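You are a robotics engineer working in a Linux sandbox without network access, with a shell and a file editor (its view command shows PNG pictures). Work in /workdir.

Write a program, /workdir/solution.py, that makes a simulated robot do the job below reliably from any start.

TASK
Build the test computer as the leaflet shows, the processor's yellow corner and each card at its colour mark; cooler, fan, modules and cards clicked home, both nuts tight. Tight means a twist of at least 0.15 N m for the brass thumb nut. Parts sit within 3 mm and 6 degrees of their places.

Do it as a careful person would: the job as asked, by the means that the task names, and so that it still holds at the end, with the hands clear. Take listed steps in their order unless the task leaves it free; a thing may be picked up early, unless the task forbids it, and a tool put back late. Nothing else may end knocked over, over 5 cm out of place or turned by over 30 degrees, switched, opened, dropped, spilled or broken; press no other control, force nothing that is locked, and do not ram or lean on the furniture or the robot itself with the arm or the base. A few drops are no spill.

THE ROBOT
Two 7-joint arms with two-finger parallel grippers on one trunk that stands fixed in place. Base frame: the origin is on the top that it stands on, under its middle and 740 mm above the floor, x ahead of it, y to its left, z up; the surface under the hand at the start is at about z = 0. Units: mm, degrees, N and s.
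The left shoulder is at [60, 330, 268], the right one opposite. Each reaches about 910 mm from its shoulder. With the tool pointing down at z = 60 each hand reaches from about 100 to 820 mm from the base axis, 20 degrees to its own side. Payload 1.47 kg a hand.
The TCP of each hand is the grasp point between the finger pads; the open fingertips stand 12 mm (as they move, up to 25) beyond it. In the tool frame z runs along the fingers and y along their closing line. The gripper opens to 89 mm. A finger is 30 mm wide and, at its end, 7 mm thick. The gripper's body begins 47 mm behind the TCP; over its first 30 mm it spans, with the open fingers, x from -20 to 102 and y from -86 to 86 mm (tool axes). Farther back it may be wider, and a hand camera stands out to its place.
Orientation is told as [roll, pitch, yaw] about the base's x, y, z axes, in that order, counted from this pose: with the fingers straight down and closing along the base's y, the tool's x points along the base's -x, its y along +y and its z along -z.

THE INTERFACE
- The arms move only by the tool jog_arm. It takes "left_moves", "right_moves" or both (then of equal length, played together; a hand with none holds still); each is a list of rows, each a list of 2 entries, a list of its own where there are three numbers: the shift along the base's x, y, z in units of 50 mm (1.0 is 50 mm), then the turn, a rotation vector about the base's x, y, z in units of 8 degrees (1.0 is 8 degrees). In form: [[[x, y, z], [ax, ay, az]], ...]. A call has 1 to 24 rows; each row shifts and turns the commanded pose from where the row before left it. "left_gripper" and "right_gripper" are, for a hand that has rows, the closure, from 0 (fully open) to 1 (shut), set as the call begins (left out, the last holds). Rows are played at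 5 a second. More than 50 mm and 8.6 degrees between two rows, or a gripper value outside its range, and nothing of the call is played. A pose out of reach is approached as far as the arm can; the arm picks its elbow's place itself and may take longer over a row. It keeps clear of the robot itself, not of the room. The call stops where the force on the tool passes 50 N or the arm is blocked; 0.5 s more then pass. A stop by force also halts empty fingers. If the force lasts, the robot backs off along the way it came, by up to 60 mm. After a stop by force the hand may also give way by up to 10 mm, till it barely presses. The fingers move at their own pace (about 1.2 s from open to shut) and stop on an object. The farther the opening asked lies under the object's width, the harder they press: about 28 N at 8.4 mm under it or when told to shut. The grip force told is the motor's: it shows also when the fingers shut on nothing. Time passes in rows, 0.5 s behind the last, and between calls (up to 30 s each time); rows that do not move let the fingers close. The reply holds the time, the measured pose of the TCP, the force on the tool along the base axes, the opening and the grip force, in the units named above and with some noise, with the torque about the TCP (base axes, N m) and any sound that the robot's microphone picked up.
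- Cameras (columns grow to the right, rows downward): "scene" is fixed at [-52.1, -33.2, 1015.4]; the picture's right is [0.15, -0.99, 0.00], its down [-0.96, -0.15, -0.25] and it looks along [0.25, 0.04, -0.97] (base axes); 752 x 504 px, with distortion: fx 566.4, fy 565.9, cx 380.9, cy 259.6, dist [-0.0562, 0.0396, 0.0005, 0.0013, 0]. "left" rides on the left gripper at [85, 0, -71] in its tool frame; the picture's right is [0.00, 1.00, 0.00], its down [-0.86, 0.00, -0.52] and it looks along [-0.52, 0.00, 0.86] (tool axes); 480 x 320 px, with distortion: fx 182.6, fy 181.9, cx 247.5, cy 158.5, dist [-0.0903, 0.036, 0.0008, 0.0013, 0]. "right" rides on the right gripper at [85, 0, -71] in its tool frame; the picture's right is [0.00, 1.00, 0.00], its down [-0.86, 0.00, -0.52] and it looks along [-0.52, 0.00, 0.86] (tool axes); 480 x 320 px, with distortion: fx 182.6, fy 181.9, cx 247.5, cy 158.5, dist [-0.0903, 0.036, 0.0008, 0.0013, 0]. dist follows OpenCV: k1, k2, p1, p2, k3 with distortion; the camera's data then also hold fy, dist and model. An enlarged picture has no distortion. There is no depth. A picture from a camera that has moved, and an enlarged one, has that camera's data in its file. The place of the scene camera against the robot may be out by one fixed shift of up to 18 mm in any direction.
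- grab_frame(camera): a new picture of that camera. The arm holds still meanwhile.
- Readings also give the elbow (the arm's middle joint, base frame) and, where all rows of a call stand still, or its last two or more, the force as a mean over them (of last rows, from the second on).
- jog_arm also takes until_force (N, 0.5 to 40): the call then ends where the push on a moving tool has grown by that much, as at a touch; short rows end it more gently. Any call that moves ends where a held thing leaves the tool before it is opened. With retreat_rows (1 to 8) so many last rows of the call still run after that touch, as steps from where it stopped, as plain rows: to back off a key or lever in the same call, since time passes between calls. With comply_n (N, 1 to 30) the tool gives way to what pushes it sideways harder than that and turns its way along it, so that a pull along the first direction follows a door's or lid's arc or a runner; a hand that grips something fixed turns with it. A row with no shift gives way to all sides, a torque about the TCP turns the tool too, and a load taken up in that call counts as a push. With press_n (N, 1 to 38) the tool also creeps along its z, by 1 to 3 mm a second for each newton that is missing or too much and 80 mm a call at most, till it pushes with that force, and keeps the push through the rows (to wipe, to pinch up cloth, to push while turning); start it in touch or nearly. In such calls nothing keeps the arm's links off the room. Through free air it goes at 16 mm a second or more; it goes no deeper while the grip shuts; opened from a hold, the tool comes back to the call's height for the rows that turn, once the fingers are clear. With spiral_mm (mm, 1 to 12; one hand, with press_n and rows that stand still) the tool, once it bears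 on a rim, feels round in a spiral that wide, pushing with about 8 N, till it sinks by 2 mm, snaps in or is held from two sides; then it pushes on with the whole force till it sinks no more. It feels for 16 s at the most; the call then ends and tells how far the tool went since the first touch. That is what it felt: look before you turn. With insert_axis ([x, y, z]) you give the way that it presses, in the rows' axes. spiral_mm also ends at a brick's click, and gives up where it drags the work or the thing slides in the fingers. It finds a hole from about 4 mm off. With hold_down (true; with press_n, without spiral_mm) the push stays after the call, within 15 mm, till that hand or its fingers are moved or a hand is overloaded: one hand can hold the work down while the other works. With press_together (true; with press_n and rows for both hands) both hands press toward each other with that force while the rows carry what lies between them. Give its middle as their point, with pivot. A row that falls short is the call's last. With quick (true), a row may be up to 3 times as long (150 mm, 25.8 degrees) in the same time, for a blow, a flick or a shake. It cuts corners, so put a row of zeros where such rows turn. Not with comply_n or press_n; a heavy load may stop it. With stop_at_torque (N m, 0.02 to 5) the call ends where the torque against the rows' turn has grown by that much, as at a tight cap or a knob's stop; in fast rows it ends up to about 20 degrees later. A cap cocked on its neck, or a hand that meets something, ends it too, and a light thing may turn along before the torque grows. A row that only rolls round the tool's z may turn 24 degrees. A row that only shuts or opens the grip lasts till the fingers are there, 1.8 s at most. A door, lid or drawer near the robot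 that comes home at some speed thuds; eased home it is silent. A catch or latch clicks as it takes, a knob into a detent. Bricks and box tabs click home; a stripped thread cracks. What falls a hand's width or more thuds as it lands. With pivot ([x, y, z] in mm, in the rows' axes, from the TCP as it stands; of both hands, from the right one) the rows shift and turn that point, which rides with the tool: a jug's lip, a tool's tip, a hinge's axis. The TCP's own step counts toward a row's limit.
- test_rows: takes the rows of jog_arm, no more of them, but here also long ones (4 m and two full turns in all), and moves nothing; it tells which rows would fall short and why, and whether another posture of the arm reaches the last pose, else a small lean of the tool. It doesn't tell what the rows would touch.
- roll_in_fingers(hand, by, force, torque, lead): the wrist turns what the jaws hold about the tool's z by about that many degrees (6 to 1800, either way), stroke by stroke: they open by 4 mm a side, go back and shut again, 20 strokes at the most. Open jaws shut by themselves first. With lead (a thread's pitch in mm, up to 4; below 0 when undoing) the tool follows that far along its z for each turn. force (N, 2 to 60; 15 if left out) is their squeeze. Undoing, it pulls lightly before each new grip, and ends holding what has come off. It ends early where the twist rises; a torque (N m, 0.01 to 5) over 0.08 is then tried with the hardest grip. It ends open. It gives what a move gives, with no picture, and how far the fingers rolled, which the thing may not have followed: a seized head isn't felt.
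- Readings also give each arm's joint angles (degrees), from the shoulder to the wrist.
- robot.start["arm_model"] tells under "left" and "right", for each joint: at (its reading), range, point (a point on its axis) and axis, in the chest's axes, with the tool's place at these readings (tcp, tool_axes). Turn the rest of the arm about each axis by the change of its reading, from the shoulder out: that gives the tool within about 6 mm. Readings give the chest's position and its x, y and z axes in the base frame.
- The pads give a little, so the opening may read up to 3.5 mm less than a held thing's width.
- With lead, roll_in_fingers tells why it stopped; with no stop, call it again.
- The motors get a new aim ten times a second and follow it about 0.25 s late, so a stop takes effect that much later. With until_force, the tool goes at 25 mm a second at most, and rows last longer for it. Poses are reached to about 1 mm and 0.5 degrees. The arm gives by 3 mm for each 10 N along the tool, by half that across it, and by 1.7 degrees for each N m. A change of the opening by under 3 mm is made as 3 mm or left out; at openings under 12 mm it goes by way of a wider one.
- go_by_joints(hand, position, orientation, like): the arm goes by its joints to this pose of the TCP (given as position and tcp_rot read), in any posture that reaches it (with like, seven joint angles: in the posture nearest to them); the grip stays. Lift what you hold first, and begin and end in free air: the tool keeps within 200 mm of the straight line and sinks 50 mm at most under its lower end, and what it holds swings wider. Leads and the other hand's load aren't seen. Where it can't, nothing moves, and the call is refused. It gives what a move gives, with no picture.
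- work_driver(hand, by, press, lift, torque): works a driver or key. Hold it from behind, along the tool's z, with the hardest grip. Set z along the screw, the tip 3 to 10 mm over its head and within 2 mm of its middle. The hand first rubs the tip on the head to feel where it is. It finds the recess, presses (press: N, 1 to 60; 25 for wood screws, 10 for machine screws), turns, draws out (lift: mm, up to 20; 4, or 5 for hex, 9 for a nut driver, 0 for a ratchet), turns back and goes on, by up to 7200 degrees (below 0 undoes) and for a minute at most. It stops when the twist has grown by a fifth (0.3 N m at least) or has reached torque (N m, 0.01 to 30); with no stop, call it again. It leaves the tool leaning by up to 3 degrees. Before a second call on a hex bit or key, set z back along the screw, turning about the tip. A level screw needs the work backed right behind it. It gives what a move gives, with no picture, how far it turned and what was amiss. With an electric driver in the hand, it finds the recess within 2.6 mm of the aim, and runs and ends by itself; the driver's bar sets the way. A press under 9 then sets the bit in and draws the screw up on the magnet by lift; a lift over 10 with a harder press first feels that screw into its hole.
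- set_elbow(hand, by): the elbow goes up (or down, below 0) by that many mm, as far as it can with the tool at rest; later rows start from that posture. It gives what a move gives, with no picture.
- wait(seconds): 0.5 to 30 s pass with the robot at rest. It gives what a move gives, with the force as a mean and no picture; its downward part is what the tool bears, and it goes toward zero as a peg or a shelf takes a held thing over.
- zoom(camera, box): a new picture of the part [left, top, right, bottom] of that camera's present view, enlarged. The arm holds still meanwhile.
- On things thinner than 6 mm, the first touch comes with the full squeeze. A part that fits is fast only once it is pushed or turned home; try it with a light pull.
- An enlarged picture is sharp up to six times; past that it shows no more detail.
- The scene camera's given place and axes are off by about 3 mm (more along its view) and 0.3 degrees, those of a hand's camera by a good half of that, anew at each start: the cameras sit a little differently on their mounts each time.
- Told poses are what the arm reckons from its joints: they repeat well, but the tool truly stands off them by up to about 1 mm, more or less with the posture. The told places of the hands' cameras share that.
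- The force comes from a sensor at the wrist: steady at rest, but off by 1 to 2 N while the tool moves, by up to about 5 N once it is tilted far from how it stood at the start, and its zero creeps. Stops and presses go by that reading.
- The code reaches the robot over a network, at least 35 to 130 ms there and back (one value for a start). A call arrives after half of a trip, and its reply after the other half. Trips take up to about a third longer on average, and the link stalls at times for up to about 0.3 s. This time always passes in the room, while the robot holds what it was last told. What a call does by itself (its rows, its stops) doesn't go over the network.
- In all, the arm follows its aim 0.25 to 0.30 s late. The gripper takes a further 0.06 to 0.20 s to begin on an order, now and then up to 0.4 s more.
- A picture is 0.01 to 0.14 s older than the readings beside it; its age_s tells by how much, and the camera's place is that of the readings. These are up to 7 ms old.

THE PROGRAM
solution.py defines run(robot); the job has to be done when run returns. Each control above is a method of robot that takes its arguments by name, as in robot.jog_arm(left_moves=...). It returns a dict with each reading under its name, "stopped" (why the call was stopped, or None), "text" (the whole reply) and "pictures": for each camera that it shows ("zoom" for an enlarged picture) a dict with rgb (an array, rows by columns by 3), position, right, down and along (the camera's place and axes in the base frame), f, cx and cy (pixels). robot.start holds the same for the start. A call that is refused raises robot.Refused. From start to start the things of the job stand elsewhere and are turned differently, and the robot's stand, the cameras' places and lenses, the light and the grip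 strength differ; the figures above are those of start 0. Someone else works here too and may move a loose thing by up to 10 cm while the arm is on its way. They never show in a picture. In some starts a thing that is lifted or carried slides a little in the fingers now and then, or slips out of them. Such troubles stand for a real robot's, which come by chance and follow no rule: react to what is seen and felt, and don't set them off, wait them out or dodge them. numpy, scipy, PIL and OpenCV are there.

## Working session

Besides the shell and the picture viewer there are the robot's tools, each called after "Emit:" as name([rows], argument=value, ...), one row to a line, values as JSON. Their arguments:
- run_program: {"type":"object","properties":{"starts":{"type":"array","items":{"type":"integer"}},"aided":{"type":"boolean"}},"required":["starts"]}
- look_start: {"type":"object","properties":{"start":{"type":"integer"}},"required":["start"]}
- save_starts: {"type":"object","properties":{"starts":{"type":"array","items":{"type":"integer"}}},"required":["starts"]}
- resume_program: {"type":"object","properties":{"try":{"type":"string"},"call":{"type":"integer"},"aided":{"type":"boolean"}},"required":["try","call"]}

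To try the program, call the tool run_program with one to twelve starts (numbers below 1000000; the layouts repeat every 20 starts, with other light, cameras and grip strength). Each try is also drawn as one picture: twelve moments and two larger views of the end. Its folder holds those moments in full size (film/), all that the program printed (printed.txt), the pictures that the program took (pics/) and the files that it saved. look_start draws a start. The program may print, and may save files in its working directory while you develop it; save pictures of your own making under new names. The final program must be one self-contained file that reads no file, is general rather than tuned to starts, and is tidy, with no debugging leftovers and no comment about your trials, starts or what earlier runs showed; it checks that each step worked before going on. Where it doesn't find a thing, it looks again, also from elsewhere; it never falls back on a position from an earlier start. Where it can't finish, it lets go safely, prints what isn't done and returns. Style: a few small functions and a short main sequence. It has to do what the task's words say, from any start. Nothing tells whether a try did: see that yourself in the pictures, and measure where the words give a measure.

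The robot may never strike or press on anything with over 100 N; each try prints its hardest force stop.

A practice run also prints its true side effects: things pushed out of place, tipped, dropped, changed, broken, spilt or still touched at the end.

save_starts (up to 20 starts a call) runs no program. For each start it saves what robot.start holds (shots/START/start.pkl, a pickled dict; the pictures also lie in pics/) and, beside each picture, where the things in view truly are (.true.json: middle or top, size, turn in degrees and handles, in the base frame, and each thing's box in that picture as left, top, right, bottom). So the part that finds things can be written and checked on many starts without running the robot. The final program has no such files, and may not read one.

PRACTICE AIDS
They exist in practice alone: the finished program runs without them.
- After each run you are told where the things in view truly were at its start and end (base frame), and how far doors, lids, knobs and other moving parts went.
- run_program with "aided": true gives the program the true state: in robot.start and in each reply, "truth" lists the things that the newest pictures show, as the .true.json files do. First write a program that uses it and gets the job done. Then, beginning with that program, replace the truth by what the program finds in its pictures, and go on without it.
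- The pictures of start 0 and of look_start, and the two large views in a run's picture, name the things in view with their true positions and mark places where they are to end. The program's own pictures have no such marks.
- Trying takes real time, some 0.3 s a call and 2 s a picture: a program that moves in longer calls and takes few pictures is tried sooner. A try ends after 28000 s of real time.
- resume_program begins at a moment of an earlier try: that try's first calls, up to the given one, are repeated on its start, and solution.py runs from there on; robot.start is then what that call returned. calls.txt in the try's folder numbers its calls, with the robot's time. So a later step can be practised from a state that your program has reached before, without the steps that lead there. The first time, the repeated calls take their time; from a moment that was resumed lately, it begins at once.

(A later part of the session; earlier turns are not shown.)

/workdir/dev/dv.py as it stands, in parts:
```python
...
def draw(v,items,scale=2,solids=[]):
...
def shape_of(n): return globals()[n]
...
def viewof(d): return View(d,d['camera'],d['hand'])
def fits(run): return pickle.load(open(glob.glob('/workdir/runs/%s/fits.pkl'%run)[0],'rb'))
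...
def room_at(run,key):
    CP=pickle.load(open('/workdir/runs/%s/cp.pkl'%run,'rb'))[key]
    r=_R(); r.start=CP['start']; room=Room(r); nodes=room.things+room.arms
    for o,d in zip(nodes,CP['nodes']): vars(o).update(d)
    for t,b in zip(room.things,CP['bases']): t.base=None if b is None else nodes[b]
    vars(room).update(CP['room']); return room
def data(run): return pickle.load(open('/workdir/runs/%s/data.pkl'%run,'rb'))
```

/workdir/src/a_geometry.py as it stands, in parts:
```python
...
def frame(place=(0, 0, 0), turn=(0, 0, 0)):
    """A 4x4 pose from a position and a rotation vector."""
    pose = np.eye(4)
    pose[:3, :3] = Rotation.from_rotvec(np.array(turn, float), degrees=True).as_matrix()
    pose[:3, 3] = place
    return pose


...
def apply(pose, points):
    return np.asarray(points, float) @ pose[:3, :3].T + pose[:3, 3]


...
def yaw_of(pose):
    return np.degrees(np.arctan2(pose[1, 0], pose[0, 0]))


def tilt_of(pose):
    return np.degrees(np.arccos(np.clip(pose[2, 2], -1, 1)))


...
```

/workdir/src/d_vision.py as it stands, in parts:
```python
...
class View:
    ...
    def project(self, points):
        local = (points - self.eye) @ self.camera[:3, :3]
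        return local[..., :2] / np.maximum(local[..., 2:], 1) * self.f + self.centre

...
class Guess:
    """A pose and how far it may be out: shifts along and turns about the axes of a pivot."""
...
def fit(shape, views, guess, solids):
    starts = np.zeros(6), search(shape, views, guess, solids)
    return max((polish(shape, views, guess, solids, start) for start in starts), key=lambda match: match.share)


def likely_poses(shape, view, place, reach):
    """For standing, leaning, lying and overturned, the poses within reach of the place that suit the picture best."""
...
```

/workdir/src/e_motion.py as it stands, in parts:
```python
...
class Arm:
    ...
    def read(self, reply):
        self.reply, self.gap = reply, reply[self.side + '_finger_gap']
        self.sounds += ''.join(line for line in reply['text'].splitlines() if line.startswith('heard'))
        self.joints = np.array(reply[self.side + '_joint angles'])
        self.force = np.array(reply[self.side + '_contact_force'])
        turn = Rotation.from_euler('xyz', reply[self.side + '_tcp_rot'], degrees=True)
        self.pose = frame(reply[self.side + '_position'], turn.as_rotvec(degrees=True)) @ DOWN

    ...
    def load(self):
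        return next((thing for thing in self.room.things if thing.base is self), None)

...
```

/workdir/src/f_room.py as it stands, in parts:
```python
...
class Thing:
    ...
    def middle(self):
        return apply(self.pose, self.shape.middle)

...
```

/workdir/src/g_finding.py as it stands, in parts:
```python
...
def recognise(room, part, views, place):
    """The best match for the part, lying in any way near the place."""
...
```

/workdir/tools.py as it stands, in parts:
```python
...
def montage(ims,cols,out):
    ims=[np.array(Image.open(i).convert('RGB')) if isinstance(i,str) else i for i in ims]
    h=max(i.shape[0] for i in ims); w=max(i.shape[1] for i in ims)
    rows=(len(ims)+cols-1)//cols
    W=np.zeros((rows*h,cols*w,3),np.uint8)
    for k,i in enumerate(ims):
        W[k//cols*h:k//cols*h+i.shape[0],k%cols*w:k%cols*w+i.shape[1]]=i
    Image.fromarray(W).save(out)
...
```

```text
                                                                                                                                                                                                                                                                                                                                                                                                                                                                                                                                                                                                                                                                                                                                                                                                                                                                                                                                                                                                                                                                                                                                                                                                                                                                                                                                                                                                                                                                                                                                          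                                                                                                                                                                                                                                                                                                                                                                                                                                                                                                                                                                                                                                                                                                                                                                                                                                                                                                                                                                                                                                                        .

start 108: the program ran to its end; ended at 33 s after 27 calls; force stops 0; side effects: none; picture: runs/035_start108/film.png
truly, at the start (base frame, mm): test computer chassis middle [194.0, 29.0, 59.0], turned -87.0 degrees; processor middle [232.0, -196.0, 22.0], turned -90.0 degrees; clamp bar middle [222.0, 221.0, 23.0], turned -2.0 degrees; processor cooler middle [304.0, -211.0, 35.0], turned -90.0 degrees; cooler fan middle [233.0, -268.0, 20.0], turned -90.0 degrees; regulator module middle [301.0, -321.0, 33.0], turned -90.0 degrees; memory module middle [177.0, -221.0, 28.0], turned -90.0 degrees; memory module middle [145.0, -222.0, 28.0], turned -90.0 degrees; video card middle [228.0, 358.0, 52.0], turned -92.0 degrees; sound card middle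 [226.0, 313.0, 52.0], turned -92.0 degrees; modem card middle [224.0, 268.0, 52.0], turned -92.0 degrees; brass thumb nut middle [320.0, -359.0, 11.0], turned 11.0 degrees; brass thumb nut middle [233.0, -336.0, 18.0], turned 127.0 degrees; computer leaflet middle [518.0, 34.0, 133.0], turned -89.0 degrees; chip holder middle [243.0, -256.0, 14.0], turned -90.0 degrees
truly, at the end (base frame, mm): test computer chassis middle [194.0, 29.0, 59.0], turned -87.0 degrees; processor middle [232.0, -196.0, 22.0], turned -90.0 degrees; clamp bar middle [222.0, 221.0, 23.0], turned -2.0 degrees; processor cooler middle [304.0, -211.0, 35.0], turned -90.0 degrees; cooler fan middle [233.0, -268.0, 20.0], turned -90.0 degrees; regulator module middle [301.0, -321.0, 33.0], turned -90.0 degrees; memory module middle [177.0, -221.0, 28.0], turned -90.0 degrees; memory module middle [145.0, -222.0, 28.0], turned -90.0 degrees; video card middle [228.0, 358.0, 52.0], turned -92.0 degrees; sound card middle [226.0, 313.0, 52.0], turned -92.0 degrees; modem card middle [224.0, 268.0, 52.0], turned -92.0 degrees; brass thumb nut middle [320.0, -359.0, 11.0], turned 11.0 degrees; brass thumb nut middle [233.0, -336.0, 18.0], turned 127.0 degrees
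                                                                                                                                                                                                                                                                                                                                                                                                                                                                                                                                                                                                                                                                                                                                                                                                                                                                                                                                                                                                                                                                                                                                                                                                                                                                                                                                                                                                                                                                                                                                                                                                                                                                                                                                                                                                                                                                                                                                                                                                                                                                                                                                                                                                                                                                                                                                                                                                                                                                                                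                                                                                                  .

start 109: the program ran to its end; ended at 31 s after 26 calls; force stops 0; side effects: none; picture: runs/035_start109/film.png
truly, at the start (base frame, mm): test computer chassis middle [241.0, -71.0, 59.0], turned 91.0 degrees; processor middle [332.0, -297.0, 22.0], turned -98.0 degrees; clamp bar middle [374.0, 134.0, 23.0], turned 7.0 degrees; processor cooler middle [401.0, -322.0, 35.0], turned -98.0 degrees; cooler fan middle [322.0, -369.0, 20.0], turned -98.0 degrees; regulator module middle [382.0, -431.0, 33.0], turned -98.0 degrees; memory module middle [274.0, -314.0, 28.0], turned -98.0 degrees; memory module middle [242.0, -310.0, 28.0], turned -98.0 degrees; video card middle [359.0, 270.0, 52.0], turned -83.0 degrees; sound card middle [364.0, 225.0, 52.0], turned -83.0 degrees; modem card middle [369.0, 180.0, 52.0], turned -83.0 degrees; brass thumb nut middle [421.0, -395.0, 18.0], turned 3.0 degrees; brass thumb nut middle [292.0, -425.0, 18.0], turned 82.0 degrees; computer leaflet middle [613.0, -119.0, 133.0], turned -85.0 degrees; chip holder middle [334.0, -358.0, 14.0], turned -98.0 degrees; card holder middle [369.0, 204.0, 14.0], turned -83.0 degrees
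truly, at the end (base frame, mm): test computer chassis middle [241.0, -71.0, 59.0], turned 91.0 degrees; processor middle [332.0, -297.0, 22.0], turned -98.0 degrees; clamp bar middle [374.0, 134.0, 23.0], turned 7.0 degrees; processor cooler middle [401.0, -322.0, 35.0], turned -98.0 degrees; cooler fan middle [322.0, -369.0, 20.0], turned -98.0 degrees; regulator module middle [382.0, -431.0, 33.0], turned -98.0 degrees; memory module middle [274.0, -314.0, 28.0], turned -98.0 degrees; memory module middle [242.0, -310.0, 28.0], turned -98.0 degrees; video card middle [359.0, 270.0, 52.0], turned -83.0 degrees; sound card middle [364.0, 225.0, 52.0], turned -83.0 degrees; modem card middle [369.0, 180.0, 52.0], turned -83.0 degrees; brass thumb nut middle [421.0, -395.0, 18.0], turned 3.0 degrees; brass thumb nut middle [292.0, -425.0, 18.0], turned 82.0 degrees
                                                                                                                                                                                                                                                                                                                                                                                                                                                                                                                                                                                                                                                                                                                                                                                                                                                                                                                                                                                                                                                                                                                                                                                                                                                                                                                                                                                                                                                                                                                                                                                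                                                                                                                                                                                                                                                                                                                                                                                                                                                                                                                                                                                                                                                                                                                                                                                                                                                                                                                                                                                                                  .
```

```bash
cd /workdir && cat >> dev/dv.py <<'E'
NAMES={'processor':'processor','cooler':'processor cooler','fan':'cooler fan','regulator':'regulator module','memory module':'memory module','card':'card','clamp bar':'clamp bar','nut':'brass thumb nut','chassis':'test computer chassis','chip holder':'chip holder','card holder':'card holder'}
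EXTRA={5:[dict(name='brass thumb nut',centre=[166,-312,11],yaw=140,tilt=90)]}
def truth_of(layout):
    T={}
    for f in glob.glob('/workdir/shots/%d/pics/*.true.json'%layout):
        d=json.load(open(f)); d=d if isinstance(d,list) else d.get('things',d)
        for t in d: T[(t['name'],tuple(t['centre']))]=t
    return list(T.values())
E
cat > dev/g2.py <<'E'
from dv import *
import re
for d in sorted(glob.glob('runs/%s*'%sys.argv[1])):
    run=d[5:]; txt=open(d+'/printed.txt').read(); out=run[4:]+' '
    try: room=room_at(run,0)
    except KeyError: print(out,'FAILED',txt.strip()[-400:]); continue
    t=truth_of(int(run.split('start')[1])%20)
    for th in room.things:
        c=[a for a in t if a['name']==NAMES[th.name] or th.name=='card' and a['name'].endswith(' card')]
        a=min(c,key=lambda a:np.linalg.norm(np.array(a['centre'])-th.middle),default=None)
        if a is None or not th.found: out+='%s %s/%s; '%(th.name,th.found and th.middle.round(),a and a['centre']); continue
        e=np.linalg.norm((th.middle-a['centre'])[:2]); dy=(yaw_of(th.pose)-a['yaw']+180)%360-180
        if th in room.things[:3]: out+='%.0f/%.1f '%(e,dy)
        elif th.base is None: out+='%s %.0f t%.0f/%s; '%(th.name,e,tilt_of(th.pose),a['tilt'])
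    L=[a for a in t if 'leaflet' in a['name']][0]
    y=L['centre'][1]; Y=yaw_of(room.leaflet[0]); out+='leaf %.0f %.0f/%.0f'%(room.leaflet[0][0,3]-y*np.tan(np.radians(Y))-L['centre'][0],Y,L['yaw']+90)
    out+=' min '+' '.join('%s%.2f'%(n[:3],min(float(x) for x in re.findall(r'fit#\d+ %s ([\d.]+) \[[^\]]*\]\n'%n,txt) or [9])) for n in ('FINGERS','CHASSIS','CHIP_HOLDER','CARD_HOLDER','REGULATOR','MEMORY','CARD','BAR'))
    print(out,'rec',re.findall(r'(\w)\w+ 0?([\d.]+) \[0 0 0 0 0 0\] rec',txt))
E
python3 dev/g2.py 035 | sed "s/[',]//g"
```

```text
start100 2/-0.1 1/0.0 2/0.4 cooler 101 t62/0; fan 4 t0/0; nut 2 t3/0; nut 1 t45/44; leaf -96 0/0 min FIN0.72 CHA0.67 CHI0.64 CAR0.72 REG0.87 MEM0.75 CAR0.60 BAR0.69 rec [(C .68) (F 1.00) (N .88) (N .87)]
start101 1/0.6 0/-0.0 1/0.3 fan 3 t1/0; nut 2 t4/0; nut 2 t46/44; leaf -97 3/3 min FIN0.88 CHA0.77 CHI0.61 CAR0.91 REG0.91 MEM0.91 CAR0.71 BAR0.66 rec [(F .96) (N .96) (N .91)]
start102 1/-0.2 1/-0.2 1/-0.2 cooler 3 t3/0; nut 1 t3/0; nut 1 t4/0; leaf -97 2/2 min FIN0.78 CHA0.72 CHI0.71 CAR0.83 REG0.91 MEM0.83 CAR0.58 BAR0.70 rec [(C .72) (N .91) (N .95)]
start103 2/0.2 1/-0.5 1/0.3 nut 1 t53/51; nut 1 t3/0; leaf -98 2/2 min FIN0.96 CHA0.66 CHI0.62 CAR0.87 REG0.92 MEM0.82 CAR0.75 BAR0.71 rec [(N .78) (N .95)]
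start104 3/0.4 2/0.5 2/-0.2 cooler 2 t15/15; nut 1 t4/0; nut 2 t40/90; leaf -101 2/2 min FIN0.88 CHA0.67 CHI0.66 CAR0.86 REG0.94 MEM0.92 CAR0.73 BAR0.75 rec [(C .77) (N .98) (N .51) (N .46)]
start105 2/-0.1 4/0.2 2/0.6 nut 2 t1/0; nut 1 t99/90; leaf -96 0/0 min FIN0.73 CHA0.73 CHI0.52 CAR0.71 REG0.91 MEM0.86 CAR0.71 BAR0.68 rec [(N .96) (N .49) (N .51) (N .59) (N .67)]
start106 2/0.4 3/-0.5 2/0.4 nut 1 t2/0; nut 1 t2/0; leaf -98 -2/-3 min FIN0.77 CHA0.73 CHI0.55 CAR0.70 REG0.91 MEM0.76 CAR0.68 BAR0.67 rec [(N .98) (N .90)]
start107 2/-0.2 1/-0.0 1/-0.5 nut 1 t3/0; nut 2 t1/0; leaf -97 3/3 min FIN0.95 CHA0.77 CHI0.48 CAR0.81 REG0.92 MEM0.83 CAR0.73 BAR0.72 rec [(N .95) (N .94)]
start108 3/0.0 1/0.4 card holder [226. 289.  14.]/None; nut 89 t2/53; nut 2 t55/53; leaf -99 2/1 min FIN0.88 CHA0.76 CHI0.70 CAR0.79 REG0.83 MEM0.77 CAR0.71 BAR0.68 rec [(N .95) (N .84)]
start109 1/-0.0 0/0.1 3/-0.2 nut 1 t3/0; nut 1 t3/0; leaf -97 6/6 min FIN0.85 CHA0.76 CHI0.68 CAR0.90 REG0.97 MEM0.91 CAR0.94 BAR0.89 rec [(N .97) (N .91)]
```

```bash
cd /workdir && cat > dev/g3.py <<'E'
from dv import *
ims=[]
for spec in sys.argv[1:]:
    run,name=spec.split(':'); F=fits(run)
    for k,f in enumerate(F):
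        if name=='rec' and 'place' in f or f['name']==name or name==str(k):
            for d in f['views']:
                v=viewof(d); im=draw(v,[(shape_of(f['name']),f['pose'])],2,f['solids'])
                if 'place' in f: im=im[160:480,240:720].copy()
                else: im=cv2.resize(im,None,fx=.5,fy=.5,interpolation=cv2.INTER_AREA) if len(sys.argv)>3 else im
                cv2.putText(im,'%s %d %s %.2f t%.0f'%(run[-3:],k,f['name'],f['share'],tilt_of(f['pose'])),(3,14),0,.5,(255,255,0),1); ims.append(im)
montage(ims[:12],3 if ims[0].shape[1]<600 else 2,'v/a.png')
E
python3 dev/g3.py 035_start100:rec 035_start104:rec 035_start105:rec
```

```text
(no output)
```

View /workdir/v/a.png

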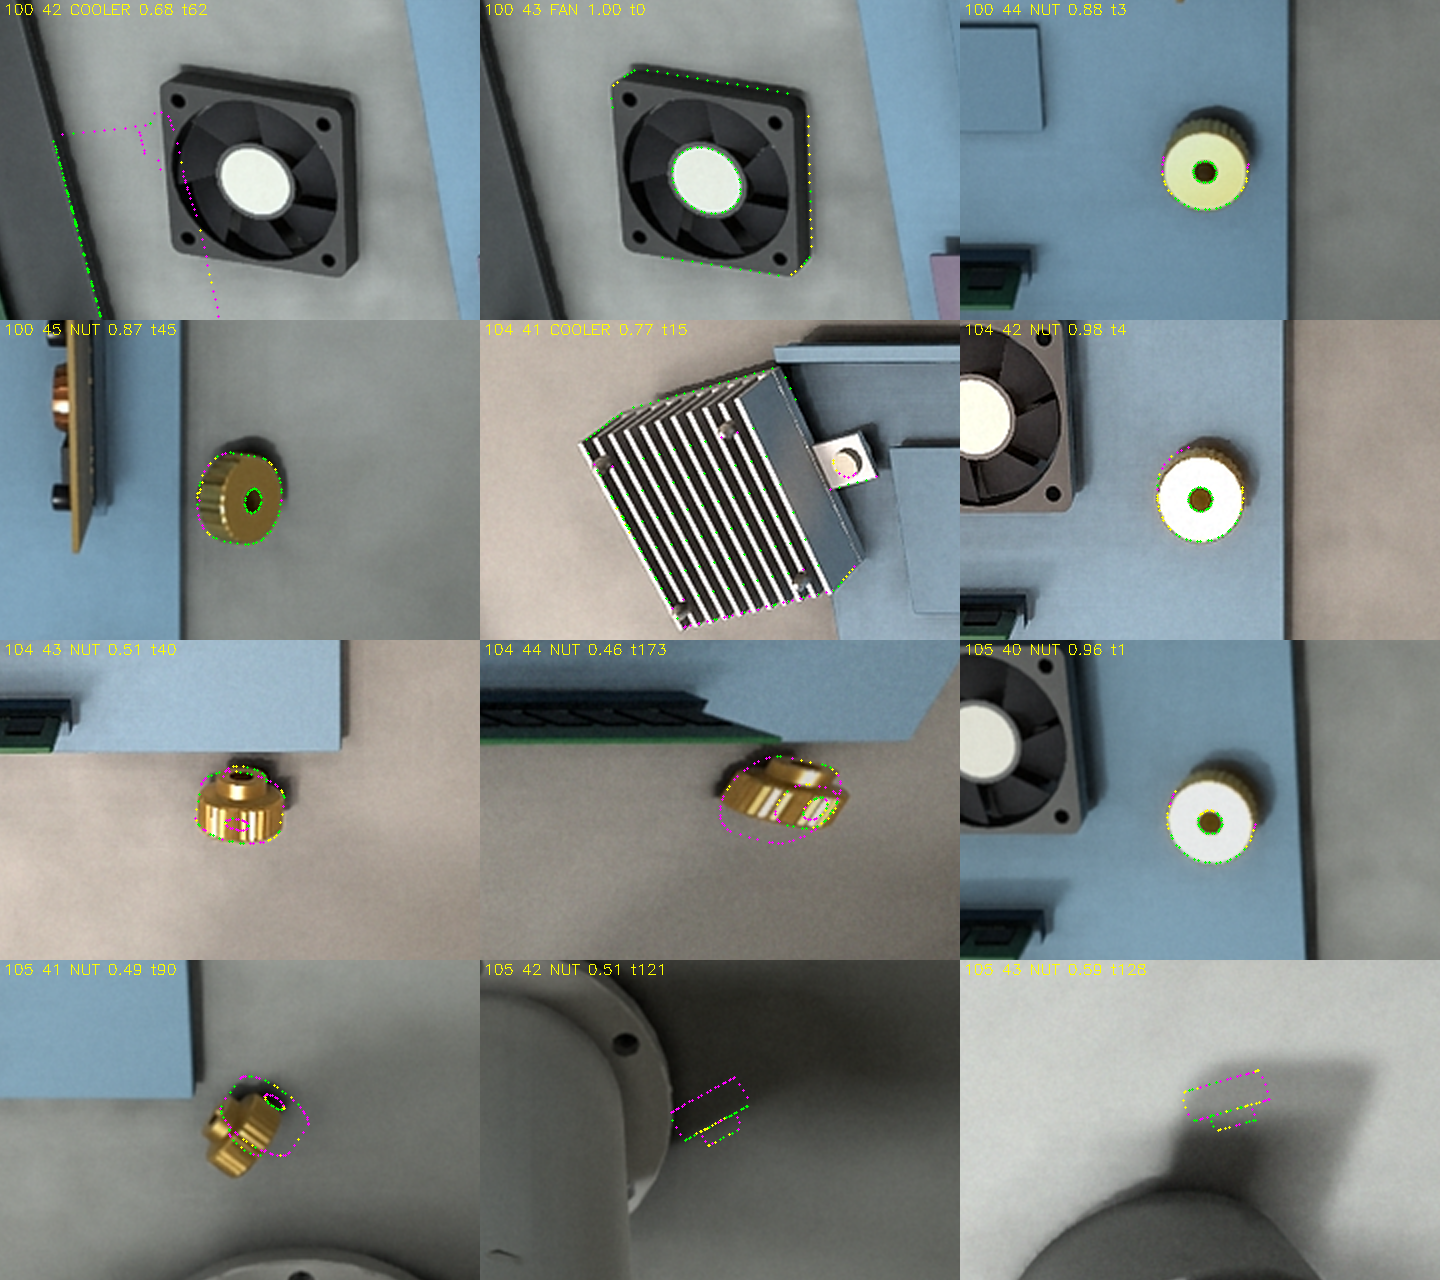

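```bash
cd /workdir && cat > dev/g4.py <<'E'
from dv import *
ims=[]
for run,k in (('035_start105',41),('035_start104',43),('035_start104',44)):
    f=fits(run)[k]; v=viewof(f['views'][0]); sh=shape_of(f['name']); print(f['place'])
    P=list(likely_poses(sh,v,f['place'],18.6))
    for p in P[12:16]:
        piv=frame(apply(p,sh.middle)-v.eye)@v.camera
        m=fit(sh,[v],Guess(p,piv,(2,2,6,7,7,7)),f['solids'])
        print(apply(p,sh.middle),'%.0f %.0f'%(tilt_of(p),np.degrees(np.arctan2(p[1,2],p[0,2]))),'->',apply(m.pose,sh.middle),'%.0f %.2f %.0f'%(tilt_of(m.pose),m.share,m.merit))
        ims.append(draw(v,[(sh,p)],2)[200:440,330:630].copy())
montage(ims,4,'v/a.png')
E
python3 dev/g4.py
```

```text
[ 171.03 -312.95   15.  ]
[ 172.52 -318.24   15.  ] 87 -28 -> [ 171.88 -317.6    14.64] 90 0.47 7
[ 172.52 -318.24   15.  ] 85 -34 -> [ 171.97 -317.58   14.84] 89 0.44 4
[ 173.96 -318.28   15.  ] 78 -26 -> [ 173.68 -317.99   14.74] 78 0.47 6
[ 172.52 -318.24   15.  ] 85 -31 -> [ 171.92 -317.58   14.66] 89 0.48 8
[ 204.37 -326.42   15.  ]
[ 202.99 -323.77   15.  ] 76 -52 -> [ 203.5  -324.24   15.18] 76 0.26 -13
[ 214.08 -329.19   15.  ] 89 179 -> [ 214.32 -330.12   15.33] 92 0.34 -5
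[ 201.59 -323.74   15.  ] 78 -48 -> [ 201.37 -323.81   14.76] 78 0.29 -10
[ 207.18 -327.78   15.  ] 104 157 -> [ 208.05 -327.41   15.84] 108 0.39 -1
[ 201.93 -318.91   15.  ]
[ 205.68 -308.93   15.  ] 90 78 -> [ 205.59 -308.88   14.99] 91 0.26 -11
[ 205.68 -308.93   15.  ] 90 81 -> [ 205.66 -308.83   14.64] 89 0.27 -10
[ 205.68 -308.93   15.  ] 90 81 -> [ 205.66 -308.83   14.64] 89 0.27 -10
[ 205.68 -308.93   15.  ] 90 81 -> [ 205.66 -308.83   14.64] 89 0.27 -10
```

View /workdir/v/a.png

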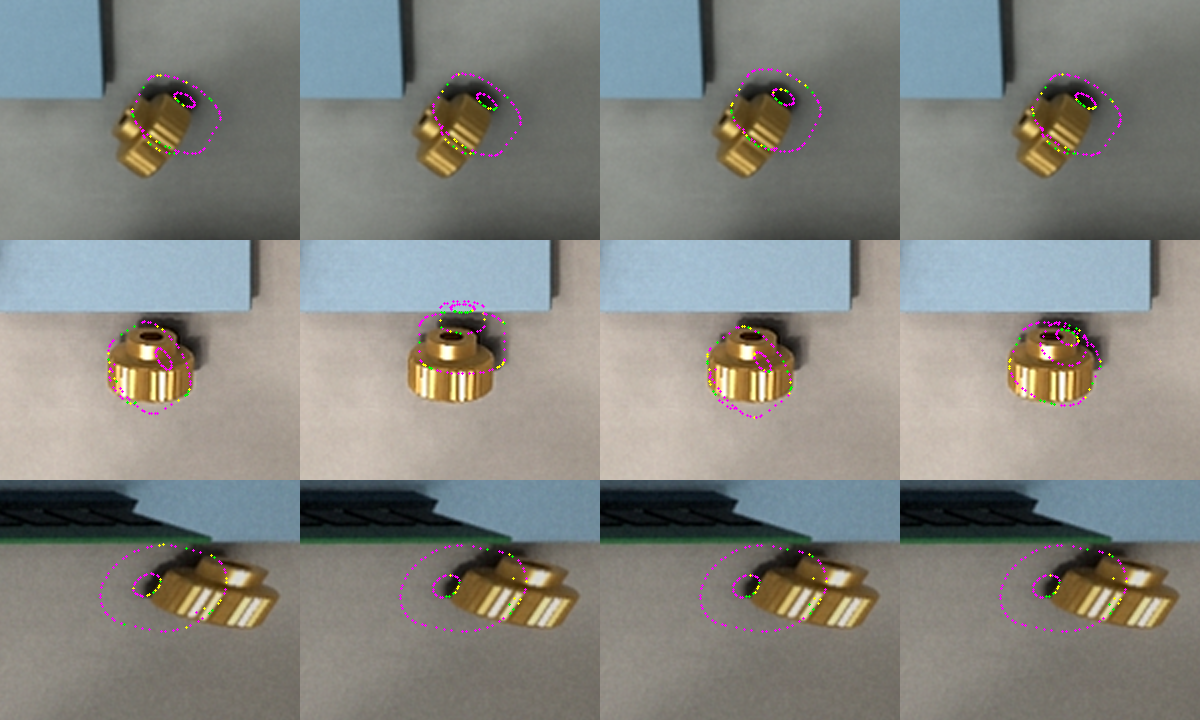

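```bash
cd /workdir && cat > dev/mkbench.py <<'E'
from dv import *
TN={'NUT':'brass thumb nut','FAN':'cooler fan','COOLER':'processor cooler','PROCESSOR':'processor','BAR':'clamp bar'}
SH={'nut':'NUT','fan':'FAN','coo':'COOLER','pro':'PROCESSOR','cla':'BAR'}
B=[]; rng=np.random.default_rng(1)
for d in sorted(glob.glob('runs/030*')):
    run=d[5:]; D=data(run); V=D['views']; room=room_at(run,0)
    for i,(k,side,t,dd) in enumerate(V):
        if 'far' in t: vs=[dd]
        elif 'near' in t and i+1<len(V) and V[i+1][2]==t: vs=[dd,V[i+1][3]]
        else: continue
        if t[:3] not in SH: continue
        n=SH[t[:3]]; v=viewof(dd); T=[a for a in D['truth'][k] if a['name']==TN[n]]
        a=min(T,key=lambda a:np.linalg.norm(v.project(np.array(a['centre']))-(240,160)))
        if np.linalg.norm(v.project(np.array(a['centre']))-(240,160))>50: continue
        if 'far' in t and np.linalg.norm(v.eye-a['centre'])>720: continue
        B.append(dict(tag='%s %s %s'%(run[-2:],side[0],t[-4:]),name=n,views=vs,place=np.array(a['centre'])+rng.normal(size=3)*4,solids=room.solids()[:3],centre=np.array(a['centre'],float),tilt=a['tilt']))
for d in sorted(glob.glob('runs/03[45]*')):
    run=d[5:]; lay=int(run.split('start')[1])%20; T=truth_of(lay)+EXTRA.get(lay,[])
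    for k,f in enumerate(fits(run)):
        if 'place' not in f: continue
        a=min((a for a in T if a['name']==TN[f['name']]),key=lambda a:np.linalg.norm(a['centre']-f['place']))
        pos=np.linalg.norm(a['centre']-f['place'])<35
        if pos and f['name']=='NUT' and a['tilt']==0 and lay%3: continue
        B.append(dict(tag='%s #%d'%(run[-3:],k),name=f['name'],views=f['views'],place=f['place'],solids=f['solids'],centre=np.array(a['centre'],float) if pos else None,tilt=a['tilt']))
for b in list(B):
    if b['centre'] is not None and len(b['views'])==1 and b['name'] in('FAN','COOLER') and b['tag'][0]=='1':
        for n in ('FAN','COOLER','PROCESSOR'):
            if n!=b['name']: B.append(dict(b,name=n,centre=None,tag=b['tag']+' on '+b['name'][:3]))
pickle.dump(B,open('dev/bench.pkl','wb')); print(len(B),sum(b['centre'] is None for b in B))
E
cat > dev/bench.py <<'E'
from dv import *
from multiprocessing import Pool
B=pickle.load(open('dev/bench.pkl','rb'))
class R:
    def __init__(s,b): s.b=b
    def solids(s,*a): return s.b['solids']
class P:
    def __init__(s,b): s.shape=shape_of(b['name'])
def one(b):
    cv2.setNumThreads(1); t=time.time(); V=[viewof(d) for d in b['views']]; m=recognise(R(b),P(b),V,b['place']); sh=shape_of(b['name'])
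    return m,time.time()-t
if __name__=='__main__':
    if len(sys.argv)>1: B=[b for b in B if any(a in b['name']+' '+b['tag'] for a in sys.argv[1:])]
    with Pool(2) as p: M=p.map(one,B)
    ims=[]; rows={}
    for b,(m,t) in zip(B,M):
        sh=shape_of(b['name']); v=viewof(b['views'][0])
        s='%.2f'%m.share+''.join('/%.2f'%x for x in m[3:])
        if b['centre'] is None: rows.setdefault('NEG',[]).append(b['name'][:3]+' '+s); bad=False
        else:
            e=np.linalg.norm(v.project(apply(m.pose,sh.middle))-v.project(b['centre']))/v.f*np.linalg.norm(b['centre']-v.eye); dt=tilt_of(m.pose)-b['tilt']
            bad=e>6 or abs(dt)>12
            rows.setdefault(b['name']+(' near' if len(b['views'])>1 else ''),[]).append(('[BAD %s t%.0f/%s e%.0f %s]'%(b['tag'],tilt_of(m.pose),b['tilt'],e,s)) if bad else '%s(%s%+.0f)'%(s,b['tilt'],dt))
        if bad: ims.append(draw(v,[(sh,m.pose)],2,b['solids'])[160:480,280:680].copy())
    for k,r in rows.items(): print(k,' '.join(r))
    print('time',np.mean([t for m,t in M]))
    if ims: montage(ims[:12],4,'v/a.png')
E
python3 dev/mkbench.py && export OMP_NUM_THREADS=1 OPENBLAS_NUM_THREADS=1 && time python3 dev/bench.py
```

```text
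65 18
COOLER [BAD 40 r  far t117/0 e5 0.73] [BAD 42 r  far t70/0 e9 0.70] [BAD 44 r  far t109/15 e7 0.79] 0.72(0+3) 0.77(15-0)
FAN 0.91(0+2) 0.85(0+1) 0.73(0+1) 0.81(0+2) 1.00(0+0) 0.96(0+1)
NUT 0.95(44+1) 0.96(0+1) 0.90(44+3) 0.88(44+3) 0.85(0+4) 0.94(0+3) 0.77(0+2) 0.73(0+10) 0.81(51+1) 0.98(0+6) 1.00(0+6) 0.88(0+5) 0.93(0+2) 0.87(44+2) 0.88(0+3) 0.87(44+1) 0.91(44+2) 0.78(51+2) 0.95(0+3) [BAD 104 #43 t40/90 e2 0.51] [BAD 104 #44 t173/90 e9 0.46] [BAD 105 #41 t90/90 e6 0.49] 0.67(90+9) 0.98(0+2) 0.90(0+2) 0.84(53+2) 0.97(0+3) 0.91(0+3)
NUT near 0.74(44-0) 0.77(44+0) 0.69(0+2) 0.64(51-0)
PROCESSOR 0.94(0+1) 0.91(21-1)
FAN near 0.86(0+1)
COOLER near 0.58(15-1)
NEG COO 0.64 FAN 0.51 FAN 0.47 FAN 0.87 COO 0.78 NUT 0.83 COO 0.68 NUT 0.51 NUT 0.59 NUT 0.95 COO 0.75 PRO 0.71 COO 0.79 PRO 0.76 FAN 0.62 PRO 0.88 FAN 0.61 PRO 0.92
time 5.924578549311711
real	3m30.582s
user	6m5.027s
sys	0m18.667s
```

```bash
cd /workdir && ls -la src dev && wc -l src/*.py
```

```text
dev:
total 344216
drwxr-xr-x 2 agent agent     4096 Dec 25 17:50 .
drwxr-xr-x 9 agent agent     4096 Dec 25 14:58 ..
-rw-r--r-- 1 agent agent 86733484 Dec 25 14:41 all14.pkl
-rw-r--r-- 1 agent agent 86733484 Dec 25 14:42 all14b.pkl
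-rw-r--r-- 1 agent agent      884 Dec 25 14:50 armviz.py
-rw-r--r-- 1 agent agent     1316 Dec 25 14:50 armviz2.py
-rw-r--r-- 1 agent agent      454 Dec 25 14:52 armviz3.py
-rw-r--r-- 1 agent agent     1615 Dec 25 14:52 armviz4.py
-rw-r--r-- 1 agent agent     2697 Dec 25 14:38 ba.py
-rw-r--r-- 1 agent agent 29214396 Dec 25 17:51 bench.pkl
-rw-r--r-- 1 agent agent     1463 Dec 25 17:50 bench.py
-rw-r--r-- 1 agent agent      674 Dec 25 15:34 build.py
-rw-r--r-- 1 agent agent 38753514 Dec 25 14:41 ch14.pkl
-rw-r--r-- 1 agent agent 23990242 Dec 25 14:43 chip14.pkl
-rw-r--r-- 1 agent agent      472 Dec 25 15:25 d1.py
-rw-r--r-- 1 agent agent      858 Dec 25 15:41 d2.py
-rw-r--r-- 1 agent agent     1923 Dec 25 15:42 d3.py
-rw-r--r-- 1 agent agent      577 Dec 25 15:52 d4.py
-rw-r--r-- 1 agent agent      546 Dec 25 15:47 d5.py
-rw-r--r-- 1 agent agent      578 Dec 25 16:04 d6.py
-rw-r--r-- 1 agent agent     2220 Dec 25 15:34 dims.py
-rw-r--r-- 1 agent agent     2285 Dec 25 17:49 dv.py
-rw-r--r-- 1 agent agent     1215 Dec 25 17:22 f1.py
-rw-r--r-- 1 agent agent      389 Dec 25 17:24 g0.py
-rw-r--r-- 1 agent agent      514 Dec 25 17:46 g1.py
-rw-r--r-- 1 agent agent     1391 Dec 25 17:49 g2.py
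-rw-r--r-- 1 agent agent      703 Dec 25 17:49 g3.py
-rw-r--r-- 1 agent agent      636 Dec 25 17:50 g4.py
-rw-r--r-- 1 agent agent     3203 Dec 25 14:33 kin.py
-rw-r--r-- 1 agent agent     4068 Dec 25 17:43 log.py
-rw-r--r-- 1 agent agent      808 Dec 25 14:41 m1.py
-rw-r--r-- 1 agent agent      185 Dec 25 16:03 m10.py
-rw-r--r-- 1 agent agent      399 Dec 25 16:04 m11.py
-rw-r--r-- 1 agent agent      430 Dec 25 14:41 m2.py
-rw-r--r-- 1 agent agent     1332 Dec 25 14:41 m3.py
-rw-r--r-- 1 agent agent     1079 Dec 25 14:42 m4.py
-rw-r--r-- 1 agent agent     1015 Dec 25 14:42 m5.py
-rw-r--r-- 1 agent agent     1524 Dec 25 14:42 m6.py
-rw-r--r-- 1 agent agent     1013 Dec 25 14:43 m7.py
-rw-r--r-- 1 agent agent      867 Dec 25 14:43 m8.py
-rw-r--r-- 1 agent agent      944 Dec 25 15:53 m9.py
-rw-r--r-- 1 agent agent     4460 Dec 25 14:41 meas.py
-rw-r--r-- 1 agent agent     2082 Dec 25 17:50 mkbench.py
-rw-r--r-- 1 agent agent     6688 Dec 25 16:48 old_h_skills.txt
-rwxr-xr-x 1 agent agent      210 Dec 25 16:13 pq.sh
-rwxr-xr-x 1 agent agent      341 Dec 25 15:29 pr.sh
-rwxr-xr-x 1 agent agent      115 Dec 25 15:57 pt.sh
-rw-r--r-- 1 agent agent        0 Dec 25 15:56 ring.py
-rw-r--r-- 1 agent agent      178 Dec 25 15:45 s1.py
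-rw-r--r-- 1 agent agent     1230 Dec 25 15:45 s2.py
-rw-r--r-- 1 agent agent      574 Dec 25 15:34 show.py
-rw-r--r-- 1 agent agent     1642 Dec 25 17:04 sum.py
-rw-r--r-- 1 agent agent 46150100 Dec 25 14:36 survey14.pkl
-rw-r--r-- 1 agent agent 40612124 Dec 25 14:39 survey14b.pkl
-rw-r--r-- 1 agent agent      169 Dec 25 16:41 sv.py
-rw-r--r-- 1 agent agent     1032 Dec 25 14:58 t1.py
-rw-r--r-- 1 agent agent     1014 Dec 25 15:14 t2.py
-rw-r--r-- 1 agent agent     1486 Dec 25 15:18 t3.py
-rw-r--r-- 1 agent agent     1877 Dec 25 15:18 t4.py
-rw-r--r-- 1 agent agent      362 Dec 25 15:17 t5.py
-rw-r--r-- 1 agent agent     1486 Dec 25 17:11 t6.py
-rw-r--r-- 1 agent agent      246 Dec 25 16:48 t7.py
-rw-r--r-- 1 agent agent      896 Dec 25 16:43 truthroom.py
-rw-r--r-- 1 agent agent      828 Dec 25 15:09 x1.py
-rw-r--r-- 1 agent agent     1728 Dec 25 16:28 x2.py
-rw-r--r-- 1 agent agent      877 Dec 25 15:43 x3.py
-rw-r--r-- 1 agent agent      442 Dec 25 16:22 x4.py
-rw-r--r-- 1 agent agent     3728 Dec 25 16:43 x5.py
-rw-r--r-- 1 agent agent     1788 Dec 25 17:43 x6.py
-rw-r--r-- 1 agent agent      541 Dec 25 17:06 y1.py
-rw-r--r-- 1 agent agent      977 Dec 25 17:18 y2.py
-rw-r--r-- 1 agent agent      660 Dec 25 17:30 y3.py

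src:
total 76
drwxr-xr-x 2 agent agent  4096 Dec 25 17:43 .
drwxr-xr-x 9 agent agent  4096 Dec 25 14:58 ..
-rw-r--r-- 1 agent agent  3584 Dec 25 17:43 a_geometry.py
-rw-r--r-- 1 agent agent  8088 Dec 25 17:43 b_shapes.py
-rw-r--r-- 1 agent agent  7345 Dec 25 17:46 c_arm.py
-rw-r--r-- 1 agent agent 10653 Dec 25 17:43 d_vision.py
-rw-r--r-- 1 agent agent 11022 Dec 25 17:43 e_motion.py
-rw-r--r-- 1 agent agent  6341 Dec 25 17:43 f_room.py
-rw-r--r-- 1 agent agent 13562 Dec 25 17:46 g_finding.py
  107 src/a_geometry.py
  153 src/b_shapes.py
  132 src/c_arm.py
  190 src/d_vision.py
  202 src/e_motion.py
  130 src/f_room.py
  275 src/g_finding.py
 1189 total
```

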